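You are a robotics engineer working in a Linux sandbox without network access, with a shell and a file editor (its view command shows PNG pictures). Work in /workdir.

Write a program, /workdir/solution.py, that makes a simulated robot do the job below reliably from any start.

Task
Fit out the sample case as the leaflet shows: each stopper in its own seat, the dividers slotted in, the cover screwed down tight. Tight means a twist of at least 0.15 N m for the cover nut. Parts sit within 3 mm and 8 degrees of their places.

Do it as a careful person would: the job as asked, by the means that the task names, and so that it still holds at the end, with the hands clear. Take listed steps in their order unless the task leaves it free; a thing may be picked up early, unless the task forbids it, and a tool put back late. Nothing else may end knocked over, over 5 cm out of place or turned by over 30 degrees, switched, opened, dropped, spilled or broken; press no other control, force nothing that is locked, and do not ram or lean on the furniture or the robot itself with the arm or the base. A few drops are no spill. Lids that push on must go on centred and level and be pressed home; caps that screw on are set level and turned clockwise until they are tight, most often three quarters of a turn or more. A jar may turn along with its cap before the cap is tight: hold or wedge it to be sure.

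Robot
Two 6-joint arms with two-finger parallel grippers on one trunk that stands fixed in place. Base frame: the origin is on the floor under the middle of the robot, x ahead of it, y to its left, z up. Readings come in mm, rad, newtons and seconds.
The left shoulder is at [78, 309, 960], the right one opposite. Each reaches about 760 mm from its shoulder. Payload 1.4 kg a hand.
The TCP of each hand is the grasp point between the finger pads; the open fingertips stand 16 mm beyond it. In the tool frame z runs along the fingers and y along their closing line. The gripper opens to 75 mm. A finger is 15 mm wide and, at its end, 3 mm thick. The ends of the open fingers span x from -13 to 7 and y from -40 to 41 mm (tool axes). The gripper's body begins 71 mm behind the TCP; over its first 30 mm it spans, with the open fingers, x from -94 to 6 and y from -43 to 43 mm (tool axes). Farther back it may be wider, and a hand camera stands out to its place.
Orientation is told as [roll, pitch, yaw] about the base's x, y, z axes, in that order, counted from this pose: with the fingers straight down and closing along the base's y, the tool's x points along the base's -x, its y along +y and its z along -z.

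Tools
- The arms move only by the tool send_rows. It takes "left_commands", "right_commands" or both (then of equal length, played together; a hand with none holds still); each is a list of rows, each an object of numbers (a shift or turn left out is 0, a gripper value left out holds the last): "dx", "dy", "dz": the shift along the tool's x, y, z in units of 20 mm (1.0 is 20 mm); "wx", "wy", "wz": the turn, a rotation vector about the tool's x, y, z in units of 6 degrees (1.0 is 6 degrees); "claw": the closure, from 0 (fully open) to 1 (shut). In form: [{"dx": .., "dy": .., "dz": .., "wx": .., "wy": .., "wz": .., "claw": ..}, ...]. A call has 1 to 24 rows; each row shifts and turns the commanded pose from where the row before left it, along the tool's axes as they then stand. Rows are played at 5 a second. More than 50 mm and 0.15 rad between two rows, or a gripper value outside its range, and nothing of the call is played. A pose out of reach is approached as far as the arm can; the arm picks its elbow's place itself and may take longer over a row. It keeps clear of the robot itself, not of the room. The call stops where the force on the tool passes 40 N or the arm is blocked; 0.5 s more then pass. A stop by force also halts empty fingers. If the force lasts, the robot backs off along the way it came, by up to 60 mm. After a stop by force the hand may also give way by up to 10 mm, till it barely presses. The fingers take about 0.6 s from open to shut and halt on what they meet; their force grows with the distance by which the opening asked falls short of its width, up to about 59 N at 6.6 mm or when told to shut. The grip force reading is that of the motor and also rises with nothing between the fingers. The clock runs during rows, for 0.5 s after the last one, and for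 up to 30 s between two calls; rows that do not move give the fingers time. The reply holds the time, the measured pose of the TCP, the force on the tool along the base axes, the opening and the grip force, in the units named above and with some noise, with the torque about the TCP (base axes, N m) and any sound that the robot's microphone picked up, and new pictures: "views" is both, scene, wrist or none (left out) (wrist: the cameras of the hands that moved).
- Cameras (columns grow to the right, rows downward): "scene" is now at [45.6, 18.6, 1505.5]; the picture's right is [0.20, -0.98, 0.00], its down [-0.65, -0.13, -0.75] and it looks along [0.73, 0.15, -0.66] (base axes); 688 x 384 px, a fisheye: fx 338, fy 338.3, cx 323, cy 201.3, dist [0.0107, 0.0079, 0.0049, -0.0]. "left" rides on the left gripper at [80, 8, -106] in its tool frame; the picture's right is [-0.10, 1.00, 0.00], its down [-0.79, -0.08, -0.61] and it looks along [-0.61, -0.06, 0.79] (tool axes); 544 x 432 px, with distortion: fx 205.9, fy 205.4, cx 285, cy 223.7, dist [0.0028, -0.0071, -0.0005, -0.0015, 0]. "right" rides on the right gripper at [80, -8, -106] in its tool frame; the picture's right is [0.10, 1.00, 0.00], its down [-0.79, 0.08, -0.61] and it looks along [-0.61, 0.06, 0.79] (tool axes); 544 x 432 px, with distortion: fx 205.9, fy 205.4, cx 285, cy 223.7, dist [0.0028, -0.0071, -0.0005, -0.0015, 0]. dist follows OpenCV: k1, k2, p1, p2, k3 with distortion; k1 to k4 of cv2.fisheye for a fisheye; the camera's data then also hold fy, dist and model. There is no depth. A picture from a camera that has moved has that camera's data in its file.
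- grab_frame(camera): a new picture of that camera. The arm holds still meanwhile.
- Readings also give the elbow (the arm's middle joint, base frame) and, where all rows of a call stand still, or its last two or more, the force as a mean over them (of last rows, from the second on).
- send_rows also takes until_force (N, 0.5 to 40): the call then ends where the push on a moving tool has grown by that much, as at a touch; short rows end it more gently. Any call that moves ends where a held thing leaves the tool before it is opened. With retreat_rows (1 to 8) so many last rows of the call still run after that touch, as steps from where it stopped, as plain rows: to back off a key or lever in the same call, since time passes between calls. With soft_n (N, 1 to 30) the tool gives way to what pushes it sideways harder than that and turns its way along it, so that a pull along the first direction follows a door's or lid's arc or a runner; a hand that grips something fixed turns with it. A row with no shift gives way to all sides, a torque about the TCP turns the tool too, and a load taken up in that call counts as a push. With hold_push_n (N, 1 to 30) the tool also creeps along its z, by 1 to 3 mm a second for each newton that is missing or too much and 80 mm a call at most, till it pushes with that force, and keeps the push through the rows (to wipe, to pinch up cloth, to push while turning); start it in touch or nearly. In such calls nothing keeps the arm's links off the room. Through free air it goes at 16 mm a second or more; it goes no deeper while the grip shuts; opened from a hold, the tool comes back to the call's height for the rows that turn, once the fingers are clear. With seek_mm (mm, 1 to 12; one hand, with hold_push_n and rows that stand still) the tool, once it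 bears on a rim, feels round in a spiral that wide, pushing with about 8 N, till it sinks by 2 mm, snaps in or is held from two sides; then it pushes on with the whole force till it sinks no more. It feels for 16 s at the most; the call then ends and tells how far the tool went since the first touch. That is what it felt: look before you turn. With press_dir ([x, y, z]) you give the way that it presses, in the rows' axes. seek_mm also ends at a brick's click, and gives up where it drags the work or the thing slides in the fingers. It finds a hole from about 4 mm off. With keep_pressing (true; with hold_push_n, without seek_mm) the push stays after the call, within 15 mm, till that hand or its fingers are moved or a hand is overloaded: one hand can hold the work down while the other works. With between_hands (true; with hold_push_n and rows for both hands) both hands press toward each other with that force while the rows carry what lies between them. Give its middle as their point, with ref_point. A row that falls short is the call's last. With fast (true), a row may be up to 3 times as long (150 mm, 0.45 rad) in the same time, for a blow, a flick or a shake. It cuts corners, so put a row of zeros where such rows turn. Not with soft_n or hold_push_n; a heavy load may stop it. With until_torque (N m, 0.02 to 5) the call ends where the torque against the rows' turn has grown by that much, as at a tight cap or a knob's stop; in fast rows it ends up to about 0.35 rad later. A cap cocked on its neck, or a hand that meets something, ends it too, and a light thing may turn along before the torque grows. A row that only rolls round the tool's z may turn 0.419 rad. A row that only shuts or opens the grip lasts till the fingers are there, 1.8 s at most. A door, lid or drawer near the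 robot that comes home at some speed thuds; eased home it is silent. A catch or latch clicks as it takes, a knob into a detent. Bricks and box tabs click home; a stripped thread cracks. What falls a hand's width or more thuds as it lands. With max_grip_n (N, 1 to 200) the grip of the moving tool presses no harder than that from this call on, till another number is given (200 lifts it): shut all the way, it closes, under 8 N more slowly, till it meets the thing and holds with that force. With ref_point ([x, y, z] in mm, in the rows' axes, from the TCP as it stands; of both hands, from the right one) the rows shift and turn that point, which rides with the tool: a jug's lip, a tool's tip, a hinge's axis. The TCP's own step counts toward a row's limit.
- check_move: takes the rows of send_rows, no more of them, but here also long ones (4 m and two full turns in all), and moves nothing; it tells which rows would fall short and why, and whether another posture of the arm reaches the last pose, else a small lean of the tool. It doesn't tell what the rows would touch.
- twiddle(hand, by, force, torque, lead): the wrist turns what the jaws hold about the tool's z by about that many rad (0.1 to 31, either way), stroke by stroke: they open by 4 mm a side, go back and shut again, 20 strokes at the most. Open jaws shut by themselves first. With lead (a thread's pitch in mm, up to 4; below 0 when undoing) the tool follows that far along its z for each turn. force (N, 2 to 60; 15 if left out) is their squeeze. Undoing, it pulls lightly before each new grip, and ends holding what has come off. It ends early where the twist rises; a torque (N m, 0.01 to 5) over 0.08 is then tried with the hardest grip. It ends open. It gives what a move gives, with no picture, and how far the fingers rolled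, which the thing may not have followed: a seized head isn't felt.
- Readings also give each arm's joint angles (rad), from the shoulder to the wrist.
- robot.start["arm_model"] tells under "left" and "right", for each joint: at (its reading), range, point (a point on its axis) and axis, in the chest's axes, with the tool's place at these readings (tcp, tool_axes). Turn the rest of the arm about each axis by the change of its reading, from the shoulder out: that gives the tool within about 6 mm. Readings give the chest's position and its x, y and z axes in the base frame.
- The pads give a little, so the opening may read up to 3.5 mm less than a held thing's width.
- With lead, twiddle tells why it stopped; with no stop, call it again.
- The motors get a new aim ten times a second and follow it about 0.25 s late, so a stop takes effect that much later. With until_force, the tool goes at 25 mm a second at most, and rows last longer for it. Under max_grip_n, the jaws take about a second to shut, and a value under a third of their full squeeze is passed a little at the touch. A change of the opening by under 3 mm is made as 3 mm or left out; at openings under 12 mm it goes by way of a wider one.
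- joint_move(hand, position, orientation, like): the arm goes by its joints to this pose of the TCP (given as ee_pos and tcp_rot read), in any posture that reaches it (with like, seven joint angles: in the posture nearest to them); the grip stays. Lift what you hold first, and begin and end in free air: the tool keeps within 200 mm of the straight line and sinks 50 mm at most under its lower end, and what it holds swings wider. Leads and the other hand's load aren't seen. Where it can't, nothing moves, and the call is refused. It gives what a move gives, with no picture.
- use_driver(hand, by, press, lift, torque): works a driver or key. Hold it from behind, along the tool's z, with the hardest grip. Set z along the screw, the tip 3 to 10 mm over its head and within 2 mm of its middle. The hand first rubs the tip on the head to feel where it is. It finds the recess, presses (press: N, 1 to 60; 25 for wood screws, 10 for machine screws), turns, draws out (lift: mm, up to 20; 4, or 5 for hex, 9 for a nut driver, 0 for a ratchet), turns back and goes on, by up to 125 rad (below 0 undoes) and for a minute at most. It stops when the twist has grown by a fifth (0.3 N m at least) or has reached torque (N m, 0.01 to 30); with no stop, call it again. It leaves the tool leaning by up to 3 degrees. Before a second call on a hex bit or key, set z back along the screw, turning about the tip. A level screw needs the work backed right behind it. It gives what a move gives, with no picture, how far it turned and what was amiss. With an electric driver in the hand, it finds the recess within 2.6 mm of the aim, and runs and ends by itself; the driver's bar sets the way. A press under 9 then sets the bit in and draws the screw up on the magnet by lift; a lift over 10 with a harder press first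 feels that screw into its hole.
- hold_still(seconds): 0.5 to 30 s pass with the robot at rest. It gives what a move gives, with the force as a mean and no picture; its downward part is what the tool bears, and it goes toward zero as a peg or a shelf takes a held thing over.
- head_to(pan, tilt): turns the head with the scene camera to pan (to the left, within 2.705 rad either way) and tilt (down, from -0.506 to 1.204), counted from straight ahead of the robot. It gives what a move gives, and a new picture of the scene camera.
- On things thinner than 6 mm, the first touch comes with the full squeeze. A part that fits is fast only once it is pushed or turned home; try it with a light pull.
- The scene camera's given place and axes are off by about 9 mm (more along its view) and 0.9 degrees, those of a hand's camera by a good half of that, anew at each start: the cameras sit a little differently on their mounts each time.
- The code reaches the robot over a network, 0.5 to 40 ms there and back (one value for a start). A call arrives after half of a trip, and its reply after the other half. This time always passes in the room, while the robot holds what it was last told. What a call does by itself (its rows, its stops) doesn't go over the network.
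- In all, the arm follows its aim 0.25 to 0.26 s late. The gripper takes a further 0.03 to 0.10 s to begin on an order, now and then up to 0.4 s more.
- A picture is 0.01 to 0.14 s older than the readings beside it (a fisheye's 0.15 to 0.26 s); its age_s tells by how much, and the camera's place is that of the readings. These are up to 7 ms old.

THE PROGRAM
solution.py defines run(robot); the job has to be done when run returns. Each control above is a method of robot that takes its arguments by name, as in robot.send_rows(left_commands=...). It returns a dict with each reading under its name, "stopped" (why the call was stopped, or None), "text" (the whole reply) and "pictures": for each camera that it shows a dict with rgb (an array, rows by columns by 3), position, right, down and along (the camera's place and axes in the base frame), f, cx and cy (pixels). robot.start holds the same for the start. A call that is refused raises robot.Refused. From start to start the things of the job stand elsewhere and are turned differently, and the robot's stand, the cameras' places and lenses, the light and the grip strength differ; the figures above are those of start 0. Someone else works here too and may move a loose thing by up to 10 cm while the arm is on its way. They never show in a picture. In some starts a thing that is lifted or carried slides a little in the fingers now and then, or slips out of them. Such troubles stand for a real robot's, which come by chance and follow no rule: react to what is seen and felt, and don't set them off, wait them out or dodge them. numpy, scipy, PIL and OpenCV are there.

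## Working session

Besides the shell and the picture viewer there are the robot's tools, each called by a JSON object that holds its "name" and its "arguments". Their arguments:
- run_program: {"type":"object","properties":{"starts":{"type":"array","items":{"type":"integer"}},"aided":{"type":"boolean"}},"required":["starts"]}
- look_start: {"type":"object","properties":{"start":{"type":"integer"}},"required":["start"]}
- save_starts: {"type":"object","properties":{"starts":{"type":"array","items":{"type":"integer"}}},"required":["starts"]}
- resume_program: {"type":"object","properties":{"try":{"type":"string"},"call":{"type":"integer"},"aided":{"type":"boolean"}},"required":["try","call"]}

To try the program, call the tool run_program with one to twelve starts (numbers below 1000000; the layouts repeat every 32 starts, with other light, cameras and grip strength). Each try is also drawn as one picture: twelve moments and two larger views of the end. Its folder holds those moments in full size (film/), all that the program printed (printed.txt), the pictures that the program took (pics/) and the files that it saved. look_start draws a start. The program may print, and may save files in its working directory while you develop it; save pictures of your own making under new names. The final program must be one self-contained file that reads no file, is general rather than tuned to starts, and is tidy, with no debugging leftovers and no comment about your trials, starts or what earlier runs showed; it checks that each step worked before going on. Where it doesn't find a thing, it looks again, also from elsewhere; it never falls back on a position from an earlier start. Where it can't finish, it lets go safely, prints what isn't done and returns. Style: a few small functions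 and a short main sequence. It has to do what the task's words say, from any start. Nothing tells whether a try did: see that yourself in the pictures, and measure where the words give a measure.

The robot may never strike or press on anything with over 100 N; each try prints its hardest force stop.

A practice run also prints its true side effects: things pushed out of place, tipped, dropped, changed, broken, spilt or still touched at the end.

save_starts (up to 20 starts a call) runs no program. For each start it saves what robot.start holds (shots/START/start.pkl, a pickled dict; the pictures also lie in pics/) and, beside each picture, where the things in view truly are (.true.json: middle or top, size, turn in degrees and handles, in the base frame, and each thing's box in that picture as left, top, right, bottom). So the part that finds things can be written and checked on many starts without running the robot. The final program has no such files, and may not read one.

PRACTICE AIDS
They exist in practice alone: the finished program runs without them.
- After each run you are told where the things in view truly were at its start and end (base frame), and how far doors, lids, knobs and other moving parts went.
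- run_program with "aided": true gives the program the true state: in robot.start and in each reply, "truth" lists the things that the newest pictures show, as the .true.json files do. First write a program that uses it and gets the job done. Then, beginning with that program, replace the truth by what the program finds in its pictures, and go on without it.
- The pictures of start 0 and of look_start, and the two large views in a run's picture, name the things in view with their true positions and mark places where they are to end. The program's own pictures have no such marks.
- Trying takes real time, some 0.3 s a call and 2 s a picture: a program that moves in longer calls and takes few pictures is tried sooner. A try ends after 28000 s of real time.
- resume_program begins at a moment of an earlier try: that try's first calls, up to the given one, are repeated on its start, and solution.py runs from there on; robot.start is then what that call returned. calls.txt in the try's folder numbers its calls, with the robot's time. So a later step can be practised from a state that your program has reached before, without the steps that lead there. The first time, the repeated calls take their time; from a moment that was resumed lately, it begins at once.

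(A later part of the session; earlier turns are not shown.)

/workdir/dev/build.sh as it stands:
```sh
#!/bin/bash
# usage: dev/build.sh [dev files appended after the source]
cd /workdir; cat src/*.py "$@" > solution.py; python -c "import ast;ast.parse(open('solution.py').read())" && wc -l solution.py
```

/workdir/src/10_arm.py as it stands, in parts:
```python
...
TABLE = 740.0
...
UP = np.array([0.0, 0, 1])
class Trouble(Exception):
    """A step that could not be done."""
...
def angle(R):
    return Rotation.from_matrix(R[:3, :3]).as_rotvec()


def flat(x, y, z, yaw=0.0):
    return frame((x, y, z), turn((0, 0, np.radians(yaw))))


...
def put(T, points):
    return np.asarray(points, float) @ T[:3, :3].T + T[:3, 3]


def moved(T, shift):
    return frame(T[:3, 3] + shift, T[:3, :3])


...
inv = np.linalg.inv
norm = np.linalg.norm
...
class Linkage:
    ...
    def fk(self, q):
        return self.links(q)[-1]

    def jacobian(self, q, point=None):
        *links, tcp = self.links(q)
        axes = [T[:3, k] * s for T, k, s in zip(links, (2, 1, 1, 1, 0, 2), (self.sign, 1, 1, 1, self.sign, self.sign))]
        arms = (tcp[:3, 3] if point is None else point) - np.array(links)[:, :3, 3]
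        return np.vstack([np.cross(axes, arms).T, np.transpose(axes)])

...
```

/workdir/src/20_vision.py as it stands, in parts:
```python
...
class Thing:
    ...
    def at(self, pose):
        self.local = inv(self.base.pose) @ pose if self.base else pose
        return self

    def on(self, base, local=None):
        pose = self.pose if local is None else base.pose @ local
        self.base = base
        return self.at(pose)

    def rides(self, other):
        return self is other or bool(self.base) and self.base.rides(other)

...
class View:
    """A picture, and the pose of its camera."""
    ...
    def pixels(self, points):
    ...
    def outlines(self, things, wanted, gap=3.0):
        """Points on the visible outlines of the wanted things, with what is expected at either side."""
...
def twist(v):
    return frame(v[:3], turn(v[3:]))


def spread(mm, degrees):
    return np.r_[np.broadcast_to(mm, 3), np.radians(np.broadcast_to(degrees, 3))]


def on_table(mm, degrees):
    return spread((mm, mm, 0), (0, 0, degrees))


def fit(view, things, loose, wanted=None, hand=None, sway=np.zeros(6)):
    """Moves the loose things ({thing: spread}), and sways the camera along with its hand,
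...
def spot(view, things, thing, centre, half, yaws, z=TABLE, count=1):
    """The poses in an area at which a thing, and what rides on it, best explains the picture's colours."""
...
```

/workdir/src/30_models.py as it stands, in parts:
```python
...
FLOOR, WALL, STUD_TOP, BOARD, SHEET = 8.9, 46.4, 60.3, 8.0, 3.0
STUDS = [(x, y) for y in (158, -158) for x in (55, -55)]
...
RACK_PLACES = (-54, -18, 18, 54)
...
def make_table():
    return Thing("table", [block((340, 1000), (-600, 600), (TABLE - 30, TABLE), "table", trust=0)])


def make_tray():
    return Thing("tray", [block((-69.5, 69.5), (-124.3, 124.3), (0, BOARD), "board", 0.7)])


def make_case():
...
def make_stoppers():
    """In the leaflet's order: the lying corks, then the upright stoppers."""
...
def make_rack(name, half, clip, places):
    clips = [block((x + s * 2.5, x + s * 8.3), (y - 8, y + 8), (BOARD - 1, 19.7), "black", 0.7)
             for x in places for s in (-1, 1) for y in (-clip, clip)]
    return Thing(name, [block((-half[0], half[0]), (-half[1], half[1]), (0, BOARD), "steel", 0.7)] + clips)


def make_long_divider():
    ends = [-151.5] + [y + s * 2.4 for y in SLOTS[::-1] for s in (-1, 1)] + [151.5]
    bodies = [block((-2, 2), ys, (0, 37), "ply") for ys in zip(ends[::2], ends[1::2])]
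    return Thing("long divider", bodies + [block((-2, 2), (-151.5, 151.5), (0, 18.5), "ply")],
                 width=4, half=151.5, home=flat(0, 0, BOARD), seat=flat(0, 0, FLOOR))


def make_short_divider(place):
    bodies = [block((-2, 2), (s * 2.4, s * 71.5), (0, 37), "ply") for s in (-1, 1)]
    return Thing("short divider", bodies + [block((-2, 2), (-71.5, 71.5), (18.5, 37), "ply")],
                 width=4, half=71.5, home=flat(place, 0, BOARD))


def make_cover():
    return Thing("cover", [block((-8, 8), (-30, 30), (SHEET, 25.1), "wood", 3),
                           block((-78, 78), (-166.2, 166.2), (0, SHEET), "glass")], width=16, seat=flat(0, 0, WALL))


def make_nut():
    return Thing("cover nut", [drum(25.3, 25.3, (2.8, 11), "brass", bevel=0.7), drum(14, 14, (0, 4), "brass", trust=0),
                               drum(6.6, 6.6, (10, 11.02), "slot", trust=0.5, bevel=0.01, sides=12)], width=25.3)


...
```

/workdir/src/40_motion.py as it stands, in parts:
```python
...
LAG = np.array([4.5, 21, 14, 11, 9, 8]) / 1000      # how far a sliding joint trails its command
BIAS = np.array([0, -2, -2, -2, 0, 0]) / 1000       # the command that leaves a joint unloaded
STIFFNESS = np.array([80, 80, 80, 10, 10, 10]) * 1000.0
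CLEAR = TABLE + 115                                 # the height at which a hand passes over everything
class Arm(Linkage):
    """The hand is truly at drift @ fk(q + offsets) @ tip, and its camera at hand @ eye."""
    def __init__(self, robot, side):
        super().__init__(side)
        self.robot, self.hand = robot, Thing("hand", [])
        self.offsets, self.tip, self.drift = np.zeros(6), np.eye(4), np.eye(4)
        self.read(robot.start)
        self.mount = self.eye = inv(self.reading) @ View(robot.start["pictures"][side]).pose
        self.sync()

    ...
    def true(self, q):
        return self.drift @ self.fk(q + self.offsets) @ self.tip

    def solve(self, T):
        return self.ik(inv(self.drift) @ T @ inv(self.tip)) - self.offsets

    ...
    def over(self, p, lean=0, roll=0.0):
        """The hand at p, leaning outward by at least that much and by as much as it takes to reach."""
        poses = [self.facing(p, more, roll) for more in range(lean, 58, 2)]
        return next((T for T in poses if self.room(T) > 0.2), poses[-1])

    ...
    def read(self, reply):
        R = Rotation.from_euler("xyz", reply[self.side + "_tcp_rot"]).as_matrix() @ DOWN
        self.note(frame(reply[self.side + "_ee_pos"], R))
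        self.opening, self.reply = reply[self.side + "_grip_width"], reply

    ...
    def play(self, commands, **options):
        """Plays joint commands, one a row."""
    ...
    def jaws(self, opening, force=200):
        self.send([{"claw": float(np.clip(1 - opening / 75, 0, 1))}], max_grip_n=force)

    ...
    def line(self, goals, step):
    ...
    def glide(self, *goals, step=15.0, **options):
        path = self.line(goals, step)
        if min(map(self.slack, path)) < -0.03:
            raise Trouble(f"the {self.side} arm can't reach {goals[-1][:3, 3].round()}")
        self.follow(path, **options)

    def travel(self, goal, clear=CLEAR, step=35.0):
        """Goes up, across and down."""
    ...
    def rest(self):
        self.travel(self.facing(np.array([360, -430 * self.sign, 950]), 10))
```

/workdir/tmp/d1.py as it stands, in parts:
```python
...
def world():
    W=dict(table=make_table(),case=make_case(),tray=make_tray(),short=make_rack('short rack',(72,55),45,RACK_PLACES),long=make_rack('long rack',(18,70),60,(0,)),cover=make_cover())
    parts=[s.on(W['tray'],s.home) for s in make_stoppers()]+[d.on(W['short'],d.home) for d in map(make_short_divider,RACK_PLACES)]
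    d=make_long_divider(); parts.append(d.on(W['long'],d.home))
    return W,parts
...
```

```bash
cd /workdir; cat dev/e6.py; ls runs | head -30; tail -n 42 runs/009_start0/printed.txt | cut -c1-170
```

```text
def aim(side, p, tilt, roll=0, az=None):
    b=np.array([60,300 if side=='left' else -300])
    if az is None: az=np.degrees(np.arctan2(p[1]-b[1],p[0]-b[0]))
    return ori(az,-tilt)@Rot.from_euler('z',-roll,degrees=True).as_matrix()
IDX=[0,1,3,4,5,6]
LAG=np.array([[4.5,19,9,9,9,9],[-4,-22,-13,-11,-9,-9]])/1000
def run(robot):
    rng=np.random.default_rng(0); D=[]
    side='right'; a=Arm(robot,side); K=Kin(robot.start,side)
    p=np.array([500,-30,850.]); cR=aim(side,p,30,0); cp=p
    q0,_=K.ik(p,cR,it=200)
    a.take(robot.joint_move(hand=side,position=list(map(float,p)),orientation=list(map(float,R2rpy(cR)))))
    r=a.send([{}]*2)
    def play(qs):
        nonlocal cp,cR
        rows=[]
        for q in qs:
            p1,R1=K.fk(q); rows+=a.rows(cp,cR,p1,R1,step=49,turn=.14); cp,cR=p1,R1
        r=a.send(rows)
        return K.ik(a.p,a.R,np.array(r[side+'_joint angles'])[IDX])[0],np.array(r[side+'_joint angles'])[IDX]
    mid=LAG.mean(0)
    for joints in ([3],[2],[0],[4],[0,1,2,3,4,5]):
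        m=np.zeros(6); m[joints]=1
        for back,n,wait in ((.008,1,1),(.016,1,1),(.016,3,1),(.03,3,1),(.016,6,1)):
            for i in range(7):
                qt=q0+m*rng.uniform(-1,1,6)*.004
                qb=qt+m*(LAG[1]-back)+(1-m)*mid; qe=qt+m*LAG[0]+(1-m)*mid; qs=qt+m*(LAG[0]-back)+(1-m)*mid
                seq=[qb,qb]+[qs+(qe-qs)*(k+1)/n for k in range(n)]+[qe]*wait
                q,qr=play(seq)
                D.append(dict(j=tuple(joints),v=(back,n,wait),e=qr-qt,ep=a.p-K.fk(qt)[0]))
    pickle.dump(D,open('D.pkl','wb'))
002_start1
004_start0
005_start0
006_start0
007_start0
007_start5
008_start0
009_start0
010_start0
010_start4
011_start1
011_start11
011_start14
011_start18
011_start19
011_start22
011_start23
011_start27
011_start3
011_start30
011_start6
011_start7
```

```bash
cd /workdir; python - <<'E'
import pickle,numpy as np
np.set_printoptions(suppress=True,precision=1,linewidth=200)
D=pickle.load(open('runs/009_start0/D.pkl','rb'))
keys=[]
for d in D:
    if (d['j'],d['v']) not in keys: keys.append((d['j'],d['v']))
for k in keys:
    E=np.array([d['e'] for d in D if (d['j'],d['v'])==k])*1000
    j=list(k[0])
    if len(j)==1: print(k,E[:,j[0]])
    else: print(k,E[1:].mean(0),E[1:].std(0))
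E
```

```text
((3,), (0.008, 1, 1)) [ 2.1 -3.3 -7.2 -5.8  3.3  3.4  6.3]
((3,), (0.016, 1, 1)) [-11.9  -9.7 -12.2  -5.4  -1.6  -6.2  -9.8]
((3,), (0.016, 3, 1)) [ -5.3  -7.7  -7.4  -5.1  -5.  -10.3 -12.3]
((3,), (0.03, 3, 1)) [-14.1   0.9  -3.6  -7.4 -18.   -3.3  -8.3]
((3,), (0.016, 6, 1)) [-13.8 -13.5  -8.2  -5.4  -5.4  -2.3   3.6]
((2,), (0.008, 1, 1)) [-5.4 -5.2 -4.9 -5.6 -2.5 -4.3 -0.5]
((2,), (0.016, 1, 1)) [ 12.2  -0.3  -4.3  -2.1 -12.8  -6.9  -6.1]
((2,), (0.016, 3, 1)) [ -3.9  -5.3  -1.9  -9.6 -10.5 -14.3  -4. ]
((2,), (0.03, 3, 1)) [ -2.7  -2.8  -3.3  -8.7   0.2 -10.7  -1.1]
((2,), (0.016, 6, 1)) [-1.3 -8.1  1.5  3.7 -7.5 -7.6 -4.2]
((0,), (0.008, 1, 1)) [-0.9 -2.1 -2.2 -0.5 -2.9 -4.4 -6.2]
((0,), (0.016, 1, 1)) [-7.3 -4.7 -8.2 -8.6 -5.2 -6.  -7.1]
((0,), (0.016, 3, 1)) [-3.8 -6.5 -7.2 -2.8  0.6 -2.9 -1.6]
((0,), (0.03, 3, 1)) [-0.9  0.9  2.9  2.3  0.3  0.9  0.6]
((0,), (0.016, 6, 1)) [-1.4 -4.7 -0.7 -1.6 -2.6 -1.8  0.3]
((4,), (0.008, 1, 1)) [ 0.1 -1.9 -0.3 -0.5 -5.3 -2.  -1.6]
((4,), (0.016, 1, 1)) [ 0.7 -3.8 -3.1  0.9 -0.6 -1.4 -4.6]
((4,), (0.016, 3, 1)) [ 0.6 -4.3 -0.3 -0.8 -1.1 -0.7  3. ]
((4,), (0.03, 3, 1)) [-0.5  3.3 -2.8  1.2 -3.1 -0.8 -2.6]
((4,), (0.016, 6, 1)) [-4.5 -4.5 -2.9 -4.6 -2.  -4.8 -4.5]
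((0, 1, 2, 3, 4, 5), (0.008, 1, 1)) [ 2.1  6.4 -8.   0.3 -1.2  5.7] [ 1.8  2.6 12.4  6.1  2.8  2.3]
((0, 1, 2, 3, 4, 5), (0.016, 1, 1)) [ -0.4   4.  -11.3   2.7  -2.9   3.2] [2.8 4.  6.8 5.8 1.  2.5]
((0, 1, 2, 3, 4, 5), (0.016, 3, 1)) [  1.3   1.1 -11.8   2.   -3.2   4. ] [3.  3.8 5.8 6.  2.6 2.5]
((0, 1, 2, 3, 4, 5), (0.03, 3, 1)) [  3.3   3.5 -15.4   1.7  -2.4   6. ] [2.6 5.  9.7 6.9 1.7 2.1]
((0, 1, 2, 3, 4, 5), (0.016, 6, 1)) [  1.3   5.7 -14.4   2.2  -0.7   5.6] [1.9 2.3 3.3 4.4 2.2 2.6]
```

```bash
cd /workdir; python - <<'E'
p='src/40_motion.py'; s=open(p).read()
s=s.replace('''STIFFNESS =''','''SWING = np.array([12, 16, 16, 16, 14, 14]) / 1000    # a joint lands well only after sliding this far
STIFFNESS =''')
s=s.replace('''        self.read(robot.start)
''','''        self.trail = np.array([6, 20, 17, 16, 11, 9]) / 1000
        self.read(robot.start)
''')
s+='''
    def landing(self, goal, marks, joints):
        """Where the marks (points that ride with the hand) would land if only these joints moved:
        the joint angles, the sideways miss in mm and the tilt in degrees."""
        q = self.q.copy()
        for _ in range(4):
            T = self.true(q)
            J = np.array([self.jacobian(q + self.offsets, p) for p in put(T, marks)])
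            miss, tilt = put(goal, marks) - put(T, marks), angle(goal @ inv(T))
            rows = np.vstack([*J[:, :2], *0.2 * J[:, 2:3], 30 * J[:, 2].mean(0), 15 * J[0, 3:]])
            wants = np.r_[miss[:, :2].ravel(), 0.2 * miss[:, 2], 30 * miss[:, 2].mean(), 15 * tilt]
            q[joints] += np.linalg.lstsq(rows[:, joints], wants)[0]
        return q, norm(miss[:, :2], axis=1).max(), np.degrees(norm(tilt))

    def trim(self, q, joints):
        """Swings these joints back and slides them up to q, learning how far they trail."""
        chosen = np.isin(range(6), joints)
        q = np.where(chosen, q, self.q)
        back, home = q + BIAS - chosen * (LAG + SWING), q + BIAS + chosen * self.trail
        self.play([back, back] + [home - chosen * SWING * k / 3 for k in (2, 1, 0, 0)])
        self.trail += chosen * 0.3 * np.clip(q - self.q, -0.008, 0.008)
        log("    trim", joints, (self.q - q) * 1000)  # DEV

    def poise(self, goal, marks, within, tilt=1.2, tries=8):
        """Sets the hand so that lowering the shoulder alone lands the marks where they are at the goal."""
        for _ in range(tries):
            _, miss, lean = self.landing(goal, marks, [1])
            log("   poise %.2f %.2f" % (miss, lean))  # DEV
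            if miss < within and lean < 1.5 * tilt:
                return True
            q, miss, lean = self.landing(goal, marks, [1, 3, 4, 5])
            if miss < 0.6 * within and lean < tilt:
                change = np.abs(q - self.q) * [0, 0, 0, 240, 170, 44 + norm(marks, axis=1).max()]
                self.trim(q, np.flatnonzero(change >= min(0.4 * within, change.max())))
            else:
                self.trim(self.solve(goal), [0, 2, 3, 4, 5])
        return False

    def lower(self, goal, marks, beyond=0.0):
        """Lowers the shoulder alone until the marks are as high as at the goal. Tells how much higher they stay."""
        q, start = self.landing(moved(goal, -beyond * UP), marks, [1])[0], self.q
        way = np.sign(q - start) * self.trail
        steps = int(abs(q[1] - start[1]) / 0.008) + 1
        self.play([start + (q - start) * min(k / steps, 1) + way + BIAS for k in range(1, steps + 2)])
        return (put(self.pose, marks) - put(goal, marks))[:, 2].mean()

    def press(self, force, point):
        """Bears down on what lies under the point."""
        load = self.jacobian(self.q + self.offsets, point)[2] * -force / STIFFNESS
        push = self.q + BIAS + [0, LAG[1], 0, 0, 0, 0]
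        self.play([push + load * share for share in (0.3, 0.7, 1, 1)])

    def relax(self):
        self.play([self.q + BIAS])
'''
open(p,'w').write(s)
E
cat > src/50_bench.py <<'E'


# ---------------------------------------------------------------- knowing where things are

GOOD = 0.42                                         # the share of an outline that has to lie on edges
SWAY = spread((0, 0, 1.5), (0.3, 0.3, 0))           # how far a calibrated hand may be off in height and tilt


class Bench:
    """The robot, and what it knows of the things on the table."""

    def __init__(self, robot):
        self.robot, self.left, self.right = robot, Arm(robot, "left"), Arm(robot, "right")
        self.arms = self.left, self.right
        self.table, self.case, self.tray, self.cover = make_table(), make_case(), make_tray(), make_cover()
        self.long_rack = make_rack("long rack", (18, 70), 60, (0,))
        self.short_rack = make_rack("short rack", (72, 55), 45, RACK_PLACES)
        self.stoppers = [t.on(self.tray, t.home) for t in make_stoppers()]
        self.long_divider = make_long_divider().on(self.long_rack, flat(0, 0, BOARD))
        self.short_dividers = [make_short_divider().on(self.short_rack, flat(x, 0, BOARD)) for x in RACK_PLACES]
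        self.nuts = [make_nut() for _ in STUDS]
        self.things, self.sights, self.scene_pose = [self.table], [], None

    def group(self, thing):
        return [t for t in self.things if t.rides(thing)]

    def in_view(self, arm):
        return self.things + [arm.hand] if arm else self.things

    def scene(self):
        for arm in self.arms:
            arm.rest()
        return View(self.robot.grab_frame(camera="scene")["pictures"]["scene"], self.scene_pose)

    def align(self, view, arm, loose, wanted=None, sway=SWAY):
        """Fits the loose things to the picture, and keeps the result if it matches. Tells how well it does."""
        wanted = wanted or [t for t in self.things if any(map(t.rides, loose))]
        before, camera = [(t, t.local) for t in list(loose) + [arm.hand] * bool(arm)] if arm else [(t, t.local) for t in loose], view.pose
        fit(view, self.in_view(arm), loose, wanted, arm and arm.hand, sway)
        match = sum(t.match * t.seen for t in wanted) / (sum(t.seen for t in wanted) + 1e-6)
        show(view, self.in_view(arm), wanted, match)  # DEV
        if match < GOOD:
            view.pose = camera
            for thing, local in before:
                thing.local = local
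        elif arm:
            arm.drift = arm.pose @ inv(arm.fk(arm.q + arm.offsets) @ arm.tip)
        return match

    def search(self, view, arm, thing, centre, half, yaws, z=TABLE, sway=SWAY):
        """Looks for a thing in an area of a picture."""
        before = thing.local
        for _, pose in spot(view, self.in_view(arm), thing, centre, half, yaws, z, count=3):
            if self.align(view, arm, {thing.at(pose): on_table(4, 3)}, sway=sway) > GOOD:
                return True
        thing.local = before
        return False

    def find(self, view, thing, centre, half, yaws, riders=()):
        self.things += [thing, *riders]
        if not self.search(view, None, thing, centre, half, yaws, sway=np.zeros(6)):
            raise Trouble(f"the {thing.name} isn't to be seen")

    def calibrate(self):
        """Looks at the case from many sides to learn where the hands and their cameras truly are."""
        for arm in self.arms:
            arm.jaws(40)
            eyes = []
            for x, y, z, lean, roll in POSTS:
                arm.travel(arm.over(self.case.place + [x, -y * arm.sign, z], lean, roll))
                view, case = arm.view(), self.case.pose
                sway = spread((0, 0, 8), (2, 2, 0)) / (1 + len(eyes)) ** 0.5
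                if self.search(view, arm, self.case, self.case.place, 50, self.case.yaw + np.arange(-9, 10, 3), sway=sway):
                    sight, held = inv(self.case.pose) @ view.pose, arm.pose
                    fit(view, self.in_view(arm), {arm.hand: spread(6 / (1 + len(eyes)), 0.4)})
                    if arm.hand.match > GOOD:
                        eye = inv(arm.pose) @ view.pose
                        eyes.append(np.r_[eye[:3, 3], angle(eye)])
                        arm.eye = twist(np.median(eyes, 0))
                    self.sights.append((arm, arm.q, sight))
                    self.case.at(case)
                    self.adjust()
            if len(eyes) < 3:
                raise Trouble(f"the {arm.side} hand's camera doesn't see the case and the fingers")
            log(arm.side, "eyes", len(eyes), np.std(eyes, 0) * [1, 1, 1, 57, 57, 57], (inv(arm.mount) @ arm.eye)[:3, 3])  # DEV
            arm.rest()

    def adjust(self):
        """Sets the joint offsets and the case's place so that they explain all sights of the case."""
        start = self.case.pose

        def misses(x):
            self.case.at(start @ flat(20 * x[0], 20 * x[1], 0, 3 * x[2]))
            for arm, own in zip(self.arms, x[3:].reshape(2, 12)):
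                arm.offsets, arm.tip, arm.drift = own[:6] * 0.025, twist(own[6:] * spread(1.5, 0.4)), np.eye(4)
            errors = [inv(arm.true(q)) @ self.case.pose @ sight @ inv(arm.eye) for arm, q, sight in self.sights]
            errors = np.array([np.r_[E[:3, 3], 250 * angle(E)] for E in errors]).ravel()
            return np.r_[errors / (1 + (errors / 4) ** 2) ** 0.25, x]

        misses(least_squares(misses, np.zeros(27), ftol=1e-4).x)
        log("  adjust", np.median(np.abs(misses(least_squares(misses, np.zeros(27), ftol=1e-4).x)[:-27].reshape(-1, 6)), 0) * 1.48, self.case.place, self.case.yaw)  # DEV

    def survey(self):
        """Finds the case, calibrates all three cameras on it, and then finds the rest."""
        self.robot.head_to(pan=0, tilt=0.9)
        view = self.scene()
        self.find(view, self.case, (585, 0), 130, range(-30, 31, 3))
        seen = self.case.pose
        self.calibrate()
        self.scene_pose = self.case.pose @ inv(seen) @ view.pose
        view = self.scene()
        self.align(view, None, {}, [self.case], spread(8, (0.7, 0.7, 1)))
        self.scene_pose = view.pose
        self.find(view, self.tray, (505, -345), 140, range(-40, 41, 4), self.stoppers)
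        self.find(view, self.short_rack, (715, -310), 140, range(-60, 61, 6), self.short_dividers)
        self.find(view, self.long_rack, (725, -20), (120, 180), range(-30, 31, 3), [self.long_divider])
        self.find(view, self.cover, (625, 315), 150, range(50, 131, 5))
        for nut in self.nuts:
            self.find(view, nut, (470, 0), (110, 240), [0])


POSTS = [(-60, 130, 170, 20, 0), (-20, 90, 125, 28, 0), (-30, 120, 120, 14, 95), (-40, 50, 115, 22, -95),
         (-140, 60, 120, 0, 0), (-120, 130, 115, 0, -60), (-10, 0, 115, 38, 30), (-110, -50, 120, 20, -30)]
E
cat > dev/hooks.py <<'E'


# ---- dev only
import pickle, time, os
np.set_printoptions(suppress=True, precision=2, linewidth=200)
_LOG = open("log.txt", "w"); _N = [0]; SAVE = [True]
def log(*a):
    print(*[("%.2f" % x if isinstance(x, (float, np.floating)) else x) for x in a], file=_LOG, flush=True)
def show(view, things, wanted, match):
    _N[0] += 1
    log("  [%03d] fit" % _N[0], ",".join(t.name[:10] for t in wanted[:2]), "%.2f" % match, "n=%d" % sum(t.seen for t in wanted))
    if SAVE[0]:
        k = 2
        im = cv2.resize((255 * (view.rgb[:, :, ::-1] / 255) ** 0.8).astype(np.uint8), None, fx=k, fy=k, interpolation=cv2.INTER_CUBIC)
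        try:
            for u in view.pixels(view.outlines(things, wanted, 4.0)[0]):
                cv2.circle(im, tuple(np.int32((u + .5) * k * 16 - 8)), 14, (255, 255, 0), -1, cv2.LINE_AA, 4)
        except Exception as e: pass
        cv2.imwrite("f%03d.jpg" % _N[0], im if view.data["model"] == "fisheye" else im[::-1, ::-1], [1, 88])
def truth(robot, name, camera="scene"):
    t = robot.grab_frame(camera=camera).get("truth") or []
    return [(x["centre"], x["yaw"]) for x in t if x["name"] == name]
E
cat > dev/x2.py <<'E'
def run(robot):
    t=time.time(); b=Bench(robot); b.survey()
    for x in [b.case,b.tray,b.short_rack,b.long_rack,b.cover]+b.nuts: log(x.name,x.place,x.yaw)
    for a in b.arms: log(a.offsets*1000,a.tip[:3,3],np.degrees(angle(a.tip)))
    log(b.right.reply['t'],time.time()-t)
    a=b.right; rng=np.random.default_rng(0)
    for k in range(6):
        goal=a.over(np.array([rng.uniform(400,500),rng.uniform(-200,100),860]),int(rng.uniform(0,30)))
        a.travel(moved(goal,UP*50)); a.glide(moved(goal,UP*10)); M=np.zeros((1,3))
        log('arrive',a.pose[:3,3]-goal[:3,3]); ok=a.poise(goal,M,0.6); h=a.lower(goal,M)
        log('landed',ok,a.pose[:3,3]-goal[:3,3],np.degrees(angle(a.pose@inv(goal))),a.reply['t'])
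E
dev/build.sh dev/hooks.py dev/x2.py
```

```text
862 solution.py
```

```bash
cd /workdir; python - <<'E'
p='src/30_models.py'; s=open(p).read()
s=s.replace('def make_short_divider(place):','def make_short_divider():').replace('''                 width=4, half=71.5, home=flat(place, 0, BOARD))''','''                 width=4, half=71.5)''').replace('width=4, half=151.5, home=flat(0, 0, BOARD), seat','width=4, half=151.5, seat')
open(p,'w').write(s)
p='src/50_bench.py'; s=open(p).read()
s=s.replace('''        before, camera = [(t, t.local) for t in list(loose) + [arm.hand] * bool(arm)] if arm else [(t, t.local) for t in loose], view.pose
''','''        before, camera = [(t, t.local) for t in self.in_view(arm)], view.pose
''')
open(p,'w').write(s)
E
dev/build.sh dev/hooks.py dev/x2.py
```

```text
862 solution.py
```

{"name": "run_program", "arguments": {"starts": [0], "aided": true}}

```text
start 0: the program crashed; ended at 129 s after 67 calls; force stops 0; side effects: none; picture: runs/012_start0/film.png
truly, at the start (base frame, mm): sample case middle [582.0, 12.0, 770.0], turned -90.0 degrees; long wine cork middle [457.0, -399.0, 760.0], turned -95.0 degrees; natural wine cork middle [470.0, -246.0, 760.0], turned -95.0 degrees; fat sparkling cork middle [452.0, -450.0, 763.0], turned -95.0 degrees; dark granule cork middle [465.0, -297.0, 759.0], turned -95.0 degrees; short wine cork middle [461.0, -348.0, 759.0], turned -95.0 degrees; plastic-top stopper middle [533.0, -354.0, 764.0], turned -95.0 degrees; wood-top stopper middle [524.0, -456.0, 765.0], turned -95.0 degrees; jar bung middle [542.0, -253.0, 760.0], turned -95.0 degrees; metal-top stopper middle [537.0, -303.0, 764.0], turned -95.0 degrees; tapered flask cork middle [528.0, -405.0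, 764.0], turned -95.0 degrees; long divider middle [705.0, -27.0, 766.0], turned -88.0 degrees; short divider middle [642.0, -307.0, 766.0], turned -118.0 degrees; short divider middle [673.0, -324.0, 766.0], turned -118.0 degrees; short divider middle [705.0, -341.0, 766.0], turned -118.0 degrees; short divider middle [737.0, -358.0, 766.0], turned -118.0 degrees
truly, at the end (base frame, mm): sample case middle [582.0, 12.0, 770.0], turned -90.0 degrees; long wine cork middle [457.0, -399.0, 760.0], turned -95.0 degrees; natural wine cork middle [470.0, -246.0, 760.0], turned -95.0 degrees; fat sparkling cork middle [452.0, -450.0, 763.0], turned -95.0 degrees; dark granule cork middle [465.0, -297.0, 759.0], turned -95.0 degrees; short wine cork middle [461.0, -348.0, 759.0], turned -95.0 degrees; plastic-top stopper middle [533.0, -354.0, 764.0], turned -95.0 degrees; wood-top stopper middle [524.0, -456.0, 765.0], turned -95.0 degrees; jar bung middle [542.0, -253.0, 760.0], turned -95.0 degrees; metal-top stopper middle [537.0, -303.0, 764.0], turned -95.0 degrees; tapered flask cork middle [528.0, -405.0, 764.0], turned -95.0 degrees; long divider middle [705.0, -27.0, 766.0], turned -88.0 degrees; short divider middle [642.0, -307.0, 766.0], turned -118.0 degrees; short divider middle [673.0, -324.0, 766.0], turned -118.0 degrees; short divider middle [705.0, -341.0, 766.0], turned -118.0 degrees; short divider middle [737.0, -358.0, 766.0], turned -118.0 degrees
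Traceback (most recent call last):
  File "solution.py", line 860, in run
    a.travel(moved(goal,UP*50)); a.glide(moved(goal,UP*10)); M=np.zeros((1,3))
    ~~~~~~~~^^^^^^^^^^^^^^^^^^^
  File "solution.py", line 649, in travel
    self.glide(*across, goal, step=step)
    ~~~~~~~~~~^^^^^^^^^^^^^^^^^^^^^^^^^^
  File "solution.py", line 637, in glide
    raise Trouble(f"the {self.side} arm can't reach {goals[-1][:3, 3].round()}")
<run_path>.Trouble: the right arm can't reach [494.  45. 910.]
```

```bash
cd /workdir; cut -c1-150 runs/012_start0/log.txt | head -120
```

```text
  [001] fit case 0.67 n=214
  [002] fit case 0.84 n=316
  adjust [0.02 0.02 0.09 0.58 0.15 0.28] [581.08  18.08 740.  ] 0.25
  [003] fit case 0.58 n=359
  adjust [3.25 7.11 0.73 1.09 0.52 0.34] [582.07  17.76 740.  ] -0.79
  [004] fit case 0.79 n=300
  adjust [3.12 4.7  1.06 1.13 0.76 0.07] [581.57  19.09 740.  ] -1.19
  [005] fit case 0.64 n=261
  adjust [3.98 2.9  0.47 0.94 0.91 0.6 ] [581.88  13.59 740.  ] -1.04
  [006] fit case 0.81 n=175
  adjust [1.52 3.85 0.6  1.19 0.77 0.53] [582.98  14.61 740.  ] -0.60
  [007] fit case 0.77 n=218
  adjust [1.22 4.19 0.55 1.04 0.66 0.84] [580.89  18.68 740.  ] -0.16
  [008] fit case 0.72 n=285
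  adjust [0.54 3.79 0.92 0.94 0.89 0.83] [581.71  19.95 740.  ] -0.11
  [009] fit case 0.81 n=314
  adjust [0.7  2.75 0.83 1.14 0.9  0.85] [582.47  20.33 740.  ] -0.04
left eyes 8 [0.11 0.1  0.17 0.07 0.03 0.03] [4.48 2.16 5.55]
  [010] fit case 0.74 n=330
  adjust [0.53 1.9  0.74 0.94 0.86 0.58] [583.24  21.07 740.  ] 0.06
  [011] fit case 0.77 n=382
  adjust [0.59 1.87 0.71 1.07 0.79 0.51] [583.49  21.51 740.  ] 0.15
  [012] fit case 0.66 n=326
  adjust [0.55 1.87 0.67 1.   0.68 0.64] [582.83  20.32 740.  ] 0.04
  [013] fit case 0.82 n=287
  adjust [0.69 1.78 0.64 0.93 0.6  0.84] [582.58  19.84 740.  ] -0.03
  [014] fit case 0.84 n=219
  adjust [0.91 1.58 0.7  0.9  0.65 1.16] [582.01  18.65 740.  ] -0.07
  [015] fit case 0.78 n=214
  adjust [0.82 1.63 0.72 0.98 0.72 1.26] [581.94  18.33 740.  ] -0.03
  [016] fit case 0.63 n=288
  adjust [1.04 1.75 0.83 0.9  0.64 1.23] [581.79  17.83 740.  ] 0.06
  [017] fit case 0.83 n=309
  adjust [1.09 2.05 0.9  0.98 0.49 1.12] [581.43  16.98 740.  ] 0.06
right eyes 8 [0.1  0.12 0.16 0.06 0.06 0.03] [ 3.64 -2.47  7.62]
  [018] fit case 0.77 n=216
  [019] fit tray,long wine  0.81 n=231
  [020] fit short rack,short divi 0.57 n=89
  [021] fit long rack,long divid 0.65 n=64
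  [022] fit cover 0.90 n=119
  [023] fit cover nut 0.71 n=12
  [024] fit cover nut 0.71 n=12
  [025] fit cover nut 0.71 n=12
  [026] fit cover nut 0.65 n=12
case [581.43  16.98 740.  ] 0.06
tray [ 498.63 -346.95  740.  ] -4.46
short rack [ 688.95 -325.11  740.  ] -28.04
long rack [701.98 -21.1  740.  ] 3.67
cover [577.97 327.48 740.  ] 74.80
cover nut [432.27  84.69 740.  ] -0.02
cover nut [438.89 150.02 740.  ] 0.01
cover nut [462.49 -31.33 740.  ] -0.04
cover nut [472.93 -92.5  740.  ] 0.03
[  7.92   8.25   3.21  12.71  65.36 -37.39] [-1.15  0.45 -2.78] [ 0.01 -0.07  0.14]
[ 15.4   -5.11  15.16 -22.98  23.64 -14.02] [ 1.   -0.1  -1.87] [ 0.15 -0.25 -0.06]
94.10 65.82
arrive [-2.23  0.98  7.38]
   poise 3.78 1.29
    trim [3 4] [ 0.46 -2.65  3.04  3.14 -2.32 -1.54]
   poise 1.59 0.90
    trim [3 4] [ 2.05 -0.74  8.57  0.9   1.35  0.05]
   poise 2.15 1.06
    trim [3 4] [ 1.33  0.62  4.64 -0.14  4.8   1.33]
   poise 0.92 1.37
    trim [0, 2, 3, 4, 5] [ 0.93  0.45  1.79  7.79  0.27 -1.12]
   poise 2.33 0.56
    trim [3 4] [-0.91 -1.47  1.45 -2.73 -2.13  1.09]
   poise 0.39 0.17
landed True [1.11 0.28 2.11] [ 0.19 -0.49  0.  ] 109.60
arrive [-1.29  0.97  8.26]
   poise 2.50 1.30
    trim [3 4] [ 1.37  0.3  -3.26 -3.05  4.75  1.1 ]
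   poise 1.48 0.81
    trim [3] [ 0.65  0.45 -0.12 11.98 -1.06  0.75]
   poise 2.66 1.61
    trim [3 4] [ 0.2  -1.01  2.56 -6.69 -1.94  0.03]
   poise 1.05 0.82
    trim [3 4] [ 0.1   0.73 -2.18  2.58 -2.59  0.14]
   poise 0.65 1.06
    trim [4] [-0.03 -1.5   2.57 -3.03 -0.87 -0.05]
   poise 0.30 1.03
landed True [-0.42  1.09  0.74] [-0.89  0.21 -0.17] 123.20
arrive [-4.18 -3.9   0.89]
   poise 5.90 1.65
    trim [3 4] [ 1.23 -2.27  2.52 -3.57  3.67  1.08]
   poise 0.38 0.29
landed True [-2.58 -1.12 -2.89] [-0.5   0.45 -0.11] 129.10
```

```bash
cd /workdir; cat > dev/x3.py <<'E'
def run(robot):
    a=Arm(robot,'right'); a.travel(a.over(np.array([500,-100,860.]),10)); a.relax()
    np.set_printoptions(precision=5)
    for k in range(6):
        r=robot.hold_still(seconds=0.5); a.read(r); q1=a.q; v=a.view()
        log(r['right_ee_pos'],r['right_tcp_rot'],r['right_joint angles'],'\n    ',q1,a.q)
    log(v.data['position'],v.data['right'],[k for k in v.data], [k for k in r])
    log(r['text'])
E
dev/build.sh dev/hooks.py dev/x3.py
```

```text
859 solution.py
```

{"name": "run_program", "arguments": {"starts": [0], "aided": true}}

```text
start 0: the program ran to its end; ended at 12 s after 15 calls; force stops 0; side effects: none; picture: runs/013_start0/film.png
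truly, at the start (base frame, mm): sample case middle [582.0, 12.0, 770.0], turned -90.0 degrees; long wine cork middle [457.0, -399.0, 760.0], turned -95.0 degrees; natural wine cork middle [470.0, -246.0, 760.0], turned -95.0 degrees; fat sparkling cork middle [452.0, -450.0, 763.0], turned -95.0 degrees; dark granule cork middle [465.0, -297.0, 759.0], turned -95.0 degrees; short wine cork middle [461.0, -348.0, 759.0], turned -95.0 degrees; plastic-top stopper middle [533.0, -354.0, 764.0], turned -95.0 degrees; wood-top stopper middle [524.0, -456.0, 765.0], turned -95.0 degrees; jar bung middle [542.0, -253.0, 760.0], turned -95.0 degrees; metal-top stopper middle [537.0, -303.0, 764.0], turned -95.0 degrees; tapered flask cork middle [528.0, -405.0, 764.0], turned -95.0 degrees; long divider middle [705.0, -27.0, 766.0], turned -88.0 degrees; short divider middle [642.0, -307.0, 766.0], turned -118.0 degrees; short divider middle [673.0, -324.0, 766.0], turned -118.0 degrees; short divider middle [705.0, -341.0, 766.0], turned -118.0 degrees; short divider middle [737.0, -358.0, 766.0], turned -118.0 degrees
truly, at the end (base frame, mm): sample case middle [582.0, 12.0, 770.0], turned -90.0 degrees; natural wine cork middle [470.0, -246.0, 760.0], turned -95.0 degrees; dark granule cork middle [465.0, -297.0, 759.0], turned -95.0 degrees; jar bung middle [542.0, -253.0, 760.0], turned -95.0 degrees; metal-top stopper middle [537.0, -303.0, 764.0], turned -95.0 degrees; long divider middle [705.0, -27.0, 766.0], turned -88.0 degrees; short divider middle [642.0, -307.0, 766.0], turned -118.0 degrees; short divider middle [673.0, -324.0, 766.0], turned -118.0 degrees; short divider middle [705.0, -341.0, 766.0], turned -118.0 degrees; short divider middle [737.0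, -358.0, 766.0], turned -118.0 degrees; case cover middle [581.0, 321.0, 753.0], turned -17.0 degrees; cover nut middle [441.0, 145.0, 746.0], turned -85.0 degrees; cover nut middle [434.0, 80.0, 746.0], turned -91.0 degrees; cover nut middle [463.0, -35.0, 746.0], turned -109.0 degrees; cover nut middle [471.0, -96.0, 746.0], turned -80.0 degrees; divider holder middle [705.0, -27.0, 750.0], turned -88.0 degrees
```

```bash
cd /workdir; cat runs/013_start0/log.txt | cut -c1-700
```

```text
[500.1, -95.6, 864.8] [0.005, -0.195, 0.436] [0.433, 0.918, 0.0, 0.939, 1.089, 1.564, -0.003] 
     [ 0.43315  0.91903  0.93623  1.09135  1.56524 -0.0028 ] [ 0.4322   0.91858  0.93793  1.09071  1.56295 -0.00399]
[500.1, -95.6, 864.8] [0.005, -0.195, 0.436] [0.433, 0.918, 0.0, 0.939, 1.089, 1.564, -0.003] 
     [ 0.43315  0.91903  0.93623  1.09135  1.56524 -0.0028 ] [ 0.4322   0.91858  0.93793  1.09071  1.56295 -0.00399]
[500.1, -95.6, 864.8] [0.005, -0.195, 0.436] [0.433, 0.918, 0.0, 0.939, 1.089, 1.564, -0.003] 
     [ 0.43315  0.91903  0.93623  1.09135  1.56524 -0.0028 ] [ 0.4322   0.91858  0.93793  1.09071  1.56295 -0.00399]
[500.1, -95.6, 864.8] [0.005, -0.195, 0.436] [0.433, 0.918, 0.0, 0.939, 1.089, 1.564, -0.003] 
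     [ 0.43315  0.91903  0.93623  1.09135  1.56524 -0.0028 ] [ 0.4322   0.91858  0.93793  1.09071  1.56295 -0.00399]
[500.1, -95.6, 864.8] [0.005, -0.195, 0.436] [0.433, 0.918, 0.0, 0.939, 1.089, 1.564, -0.003] 
     [ 0.43315  0.91903  0.93623  1.09135  1.56524 -0.0028 ] [ 0.4322   0.91858  0.93793  1.09071  1.56295 -0.00399]
[500.1, -95.6, 864.8] [0.005, -0.195, 0.436] [0.433, 0.918, 0.0, 0.939, 1.089, 1.564, -0.003] 
     [ 0.43315  0.91903  0.93623  1.09135  1.56524 -0.0028 ] [ 0.4322   0.91858  0.93793  1.09071  1.56295 -0.00399]
[ 415.5 -144.   952. ] [-0.5087  0.8608 -0.0131] ['position', 'right', 'down', 'along', 'f', 'cx', 'cy', 'fy', 'dist', 'model', 'age_s', 'rgb'] ['stopped', 'text', 't', 'left_ee_pos', 'left_tcp_rot', 'left_contact_force', 'left_mean force', 'left_moment', 'left_grip_width', 'left_grasp_force', 'left_joint angles', 'left_elbow', 'right_ee_pos', 'right_tcp_rot', 'right_contact_force', 'right_mean force', 'right_moment', 'right_grip_width', 'right_grasp_force', 'right_joint angles', 'right_elbow', 'chest position', 'chest axes', 'head pan, tilt', 'truth', 'pictures']
t: 11.7
left_ee_pos: [281.9, 427.7, 960.4]
left_tcp_rot: [0.002, 0.018, 0.009]
left_contact_force: [0.2, 0.3, -0.1]
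left_mean force: [0.04, 0.0, 0.02]
left_moment: [0.02, 0.01, 0.01]
left_grip_width: 75.0
left_grasp_force: 0.0
left_joint angles: [-0.443, 0.105, 0.0, 1.796, 1.257, 1.58, -0.435]
left_elbow: [103.0, 320.2, 1222.8]
right_ee_pos: [500.1, -95.6, 864.8]
right_tcp_rot: [0.005, -0.195, 0.436]
right_contact_force: [0.7, -0.2, 0.0]
right_mean force: [1.42, 0.37, 0.13]
right_moment: [0.01, -0.02, 0.02]
right_grip_width: 75.0
right_grasp_force: 0.0
right_joint angles: [0.433, 0.918, 0.0, 0.939, 1.089, 1.564, -0.003]
right_elbow: [268.9, -204.0, 1119.9]
chest position: [0.1, -0.1, 960.0]
chest axes: [[1.0, 0.0, 0.0], [0.0, 1.0, 0.0], [0.0, 0.0, 1.0]]
head pan, tilt: [0.201, 0.726]
```

View /workdir/runs/012_start0/f003.jpg

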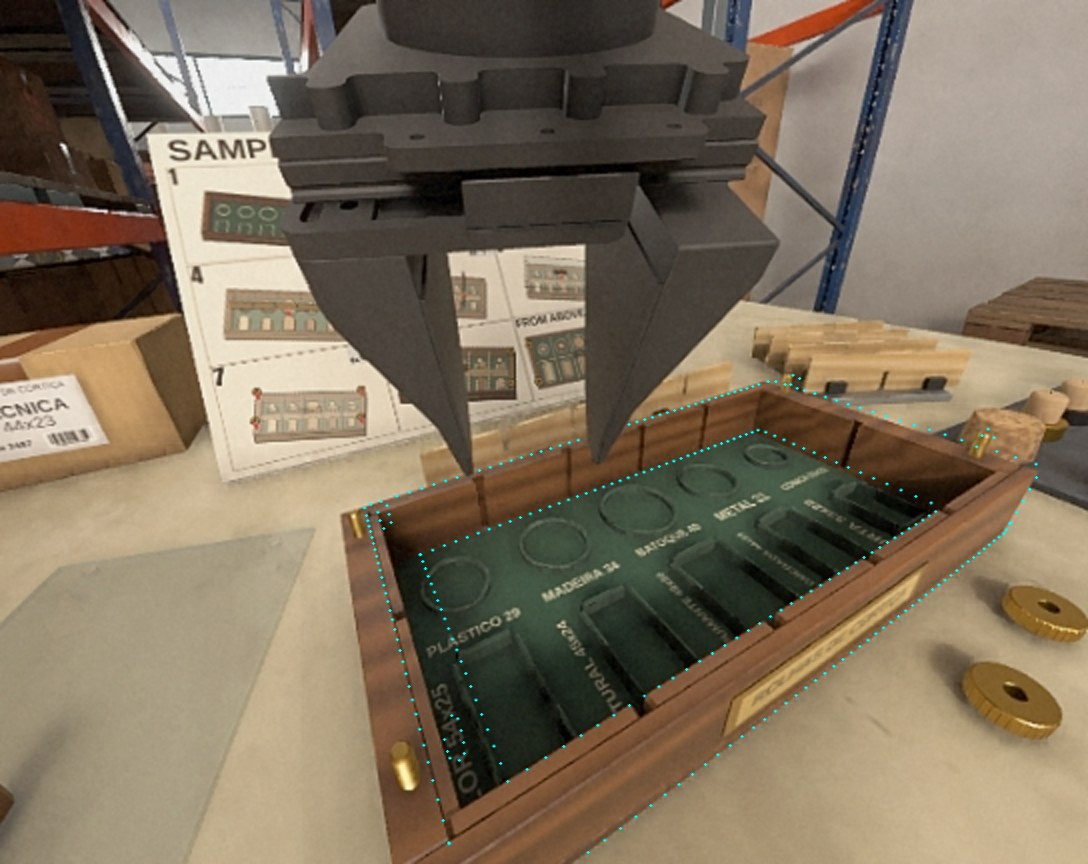

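```bash
cd /workdir; cat > dev/x4.py <<'E'
def run(robot):
    a=Arm(robot,'right'); rng=np.random.default_rng(0); D=[]
    J=lambda: np.array(a.reply['right_joint angles'])[[0,1,3,4,5,6]]
    for p,lean in (([480,-100,860.],25),([450,-300,820.],0)):
        a.travel(a.over(np.array(p),lean)); a.relax(); a.relax(); q0=a.q.copy()
        for j in range(6):
            for k in range(44):
                s=np.sign(q0[j]-a.q[j]+rng.normal()*0.006); A=s*rng.uniform(1.0,4.0)*max(LAG[j],0.007)*(0.75 if j==1 else 1)
                e=np.eye(6)[j]; q,jq=a.q.copy(),J(); base=q+BIAS
                a.play([base+A*e,base])
                D.append((lean,j,A,a.q-q,J()-jq))
    pickle.dump(D,open('D.pkl','wb'))
E
dev/build.sh dev/hooks.py dev/x4.py
```

```text
863 solution.py
```

{"name": "run_program", "arguments": {"starts": [0], "aided": true}}

```text
start 0: the program ran to its end; ended at 498 s after 535 calls; force stops 0; side effects: show short is still touched; picture: runs/014_start0/film.png
truly, at the start (base frame, mm): sample case middle [582.0, 12.0, 770.0], turned -90.0 degrees; long wine cork middle [457.0, -399.0, 760.0], turned -95.0 degrees; natural wine cork middle [470.0, -246.0, 760.0], turned -95.0 degrees; fat sparkling cork middle [452.0, -450.0, 763.0], turned -95.0 degrees; dark granule cork middle [465.0, -297.0, 759.0], turned -95.0 degrees; short wine cork middle [461.0, -348.0, 759.0], turned -95.0 degrees; plastic-top stopper middle [533.0, -354.0, 764.0], turned -95.0 degrees; wood-top stopper middle [524.0, -456.0, 765.0], turned -95.0 degrees; jar bung middle [542.0, -253.0, 760.0], turned -95.0 degrees; metal-top stopper middle [537.0, -303.0, 764.0], turned -95.0 degrees; tapered flask cork middle [528.0, -405.0, 764.0], turned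 -95.0 degrees; long divider middle [705.0, -27.0, 766.0], turned -88.0 degrees; short divider middle [642.0, -307.0, 766.0], turned -118.0 degrees; short divider middle [673.0, -324.0, 766.0], turned -118.0 degrees; short divider middle [705.0, -341.0, 766.0], turned -118.0 degrees; short divider middle [737.0, -358.0, 766.0], turned -118.0 degrees
truly, at the end (base frame, mm): sample case middle [582.0, 12.0, 770.0], turned -90.0 degrees; long wine cork middle [457.0, -399.0, 760.0], turned -95.0 degrees; natural wine cork middle [470.0, -247.0, 760.0], turned -95.0 degrees; fat sparkling cork middle [452.0, -450.0, 763.0], turned -95.0 degrees; dark granule cork middle [465.0, -297.0, 759.0], turned -95.0 degrees; short wine cork middle [461.0, -348.0, 759.0], turned -95.0 degrees; plastic-top stopper middle [533.0, -354.0, 764.0], turned -95.0 degrees; wood-top stopper middle [524.0, -456.0, 765.0], turned -95.0 degrees; jar bung middle [542.0, -253.0, 760.0], turned -95.0 degrees; metal-top stopper middle [537.0, -304.0, 764.0], turned -95.0 degrees; long divider middle [705.0, -27.0, 766.0], turned -88.0 degrees; short divider middle [642.0, -307.0, 766.0], turned -118.0 degrees; short divider middle [673.0, -324.0, 766.0], turned -118.0 degrees; short divider middle [705.0, -341.0, 766.0], turned -118.0 degrees; short divider middle [737.0, -358.0, 766.0], turned -118.0 degrees; case cover middle [581.0, 321.0, 753.0], turned -17.0 degrees
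```

```bash
cd /workdir; cat > tmp/p1.py <<'E'
import pickle,numpy as np,cv2,sys,glob
D=pickle.load(open(sorted(glob.glob('runs/*/D.pkl'))[-1],'rb'))
im=np.full((800,1500,3),255,np.uint8)
for j in range(6):
    ox,oy=250+500*(j%3),200+400*(j//3)
    for t in range(-60,61,10): cv2.line(im,(ox+4*t,oy-190),(ox+4*t,oy+190),(220,220,220) if t else (0,0,0))
    for t in range(-20,21,5): cv2.line(im,(ox-240,oy-8*t),(ox+240,oy-8*t),(220,220,220) if t else (0,0,0))
    cv2.putText(im,'j%d'%j,(ox-230,oy-170),0,0.8,(0,0,0),2)
    for lean,jj,A,dq,dj in D:
        if jj==j: cv2.circle(im,(int(ox+4000*A),int(oy-8000*dj[j])),3,(0,0,255) if lean else (255,0,0),-1)
    O=np.array([d[4] for d in D if d[1]==j])*1000; print(j,O.std(0).round(1),O.mean(0).round(2))
cv2.imwrite('tmp/a.png',im)
E
python tmp/p1.py
```

```text
0 [2.4 1.1 0.4 1.7 0.3 0.3] [ 0.22 -0.02  0.08 -0.9  -0.02  0.  ]
1 [1.2 8.3 2.3 1.3 0.8 0.3] [ 0.03  0.18  0.43 -0.41  0.02  0.  ]
2 [ 1.   0.  10.9  1.9  1.1  0. ] [-0.05  0.   -0.45 -0.48 -0.02  0.  ]
3 [0.9 0.  1.1 6.8 0.6 0. ] [0.03 0.   0.24 1.56 0.02 0.  ]
4 [0.8 0.  1.4 1.6 4.2 0.4] [ 0.    0.    0.51 -0.89 -0.02  0.  ]
5 [0.6 0.3 1.8 2.  0.2 2.7] [-0.   -0.05  0.67 -1.01  0.02  0.19]
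```

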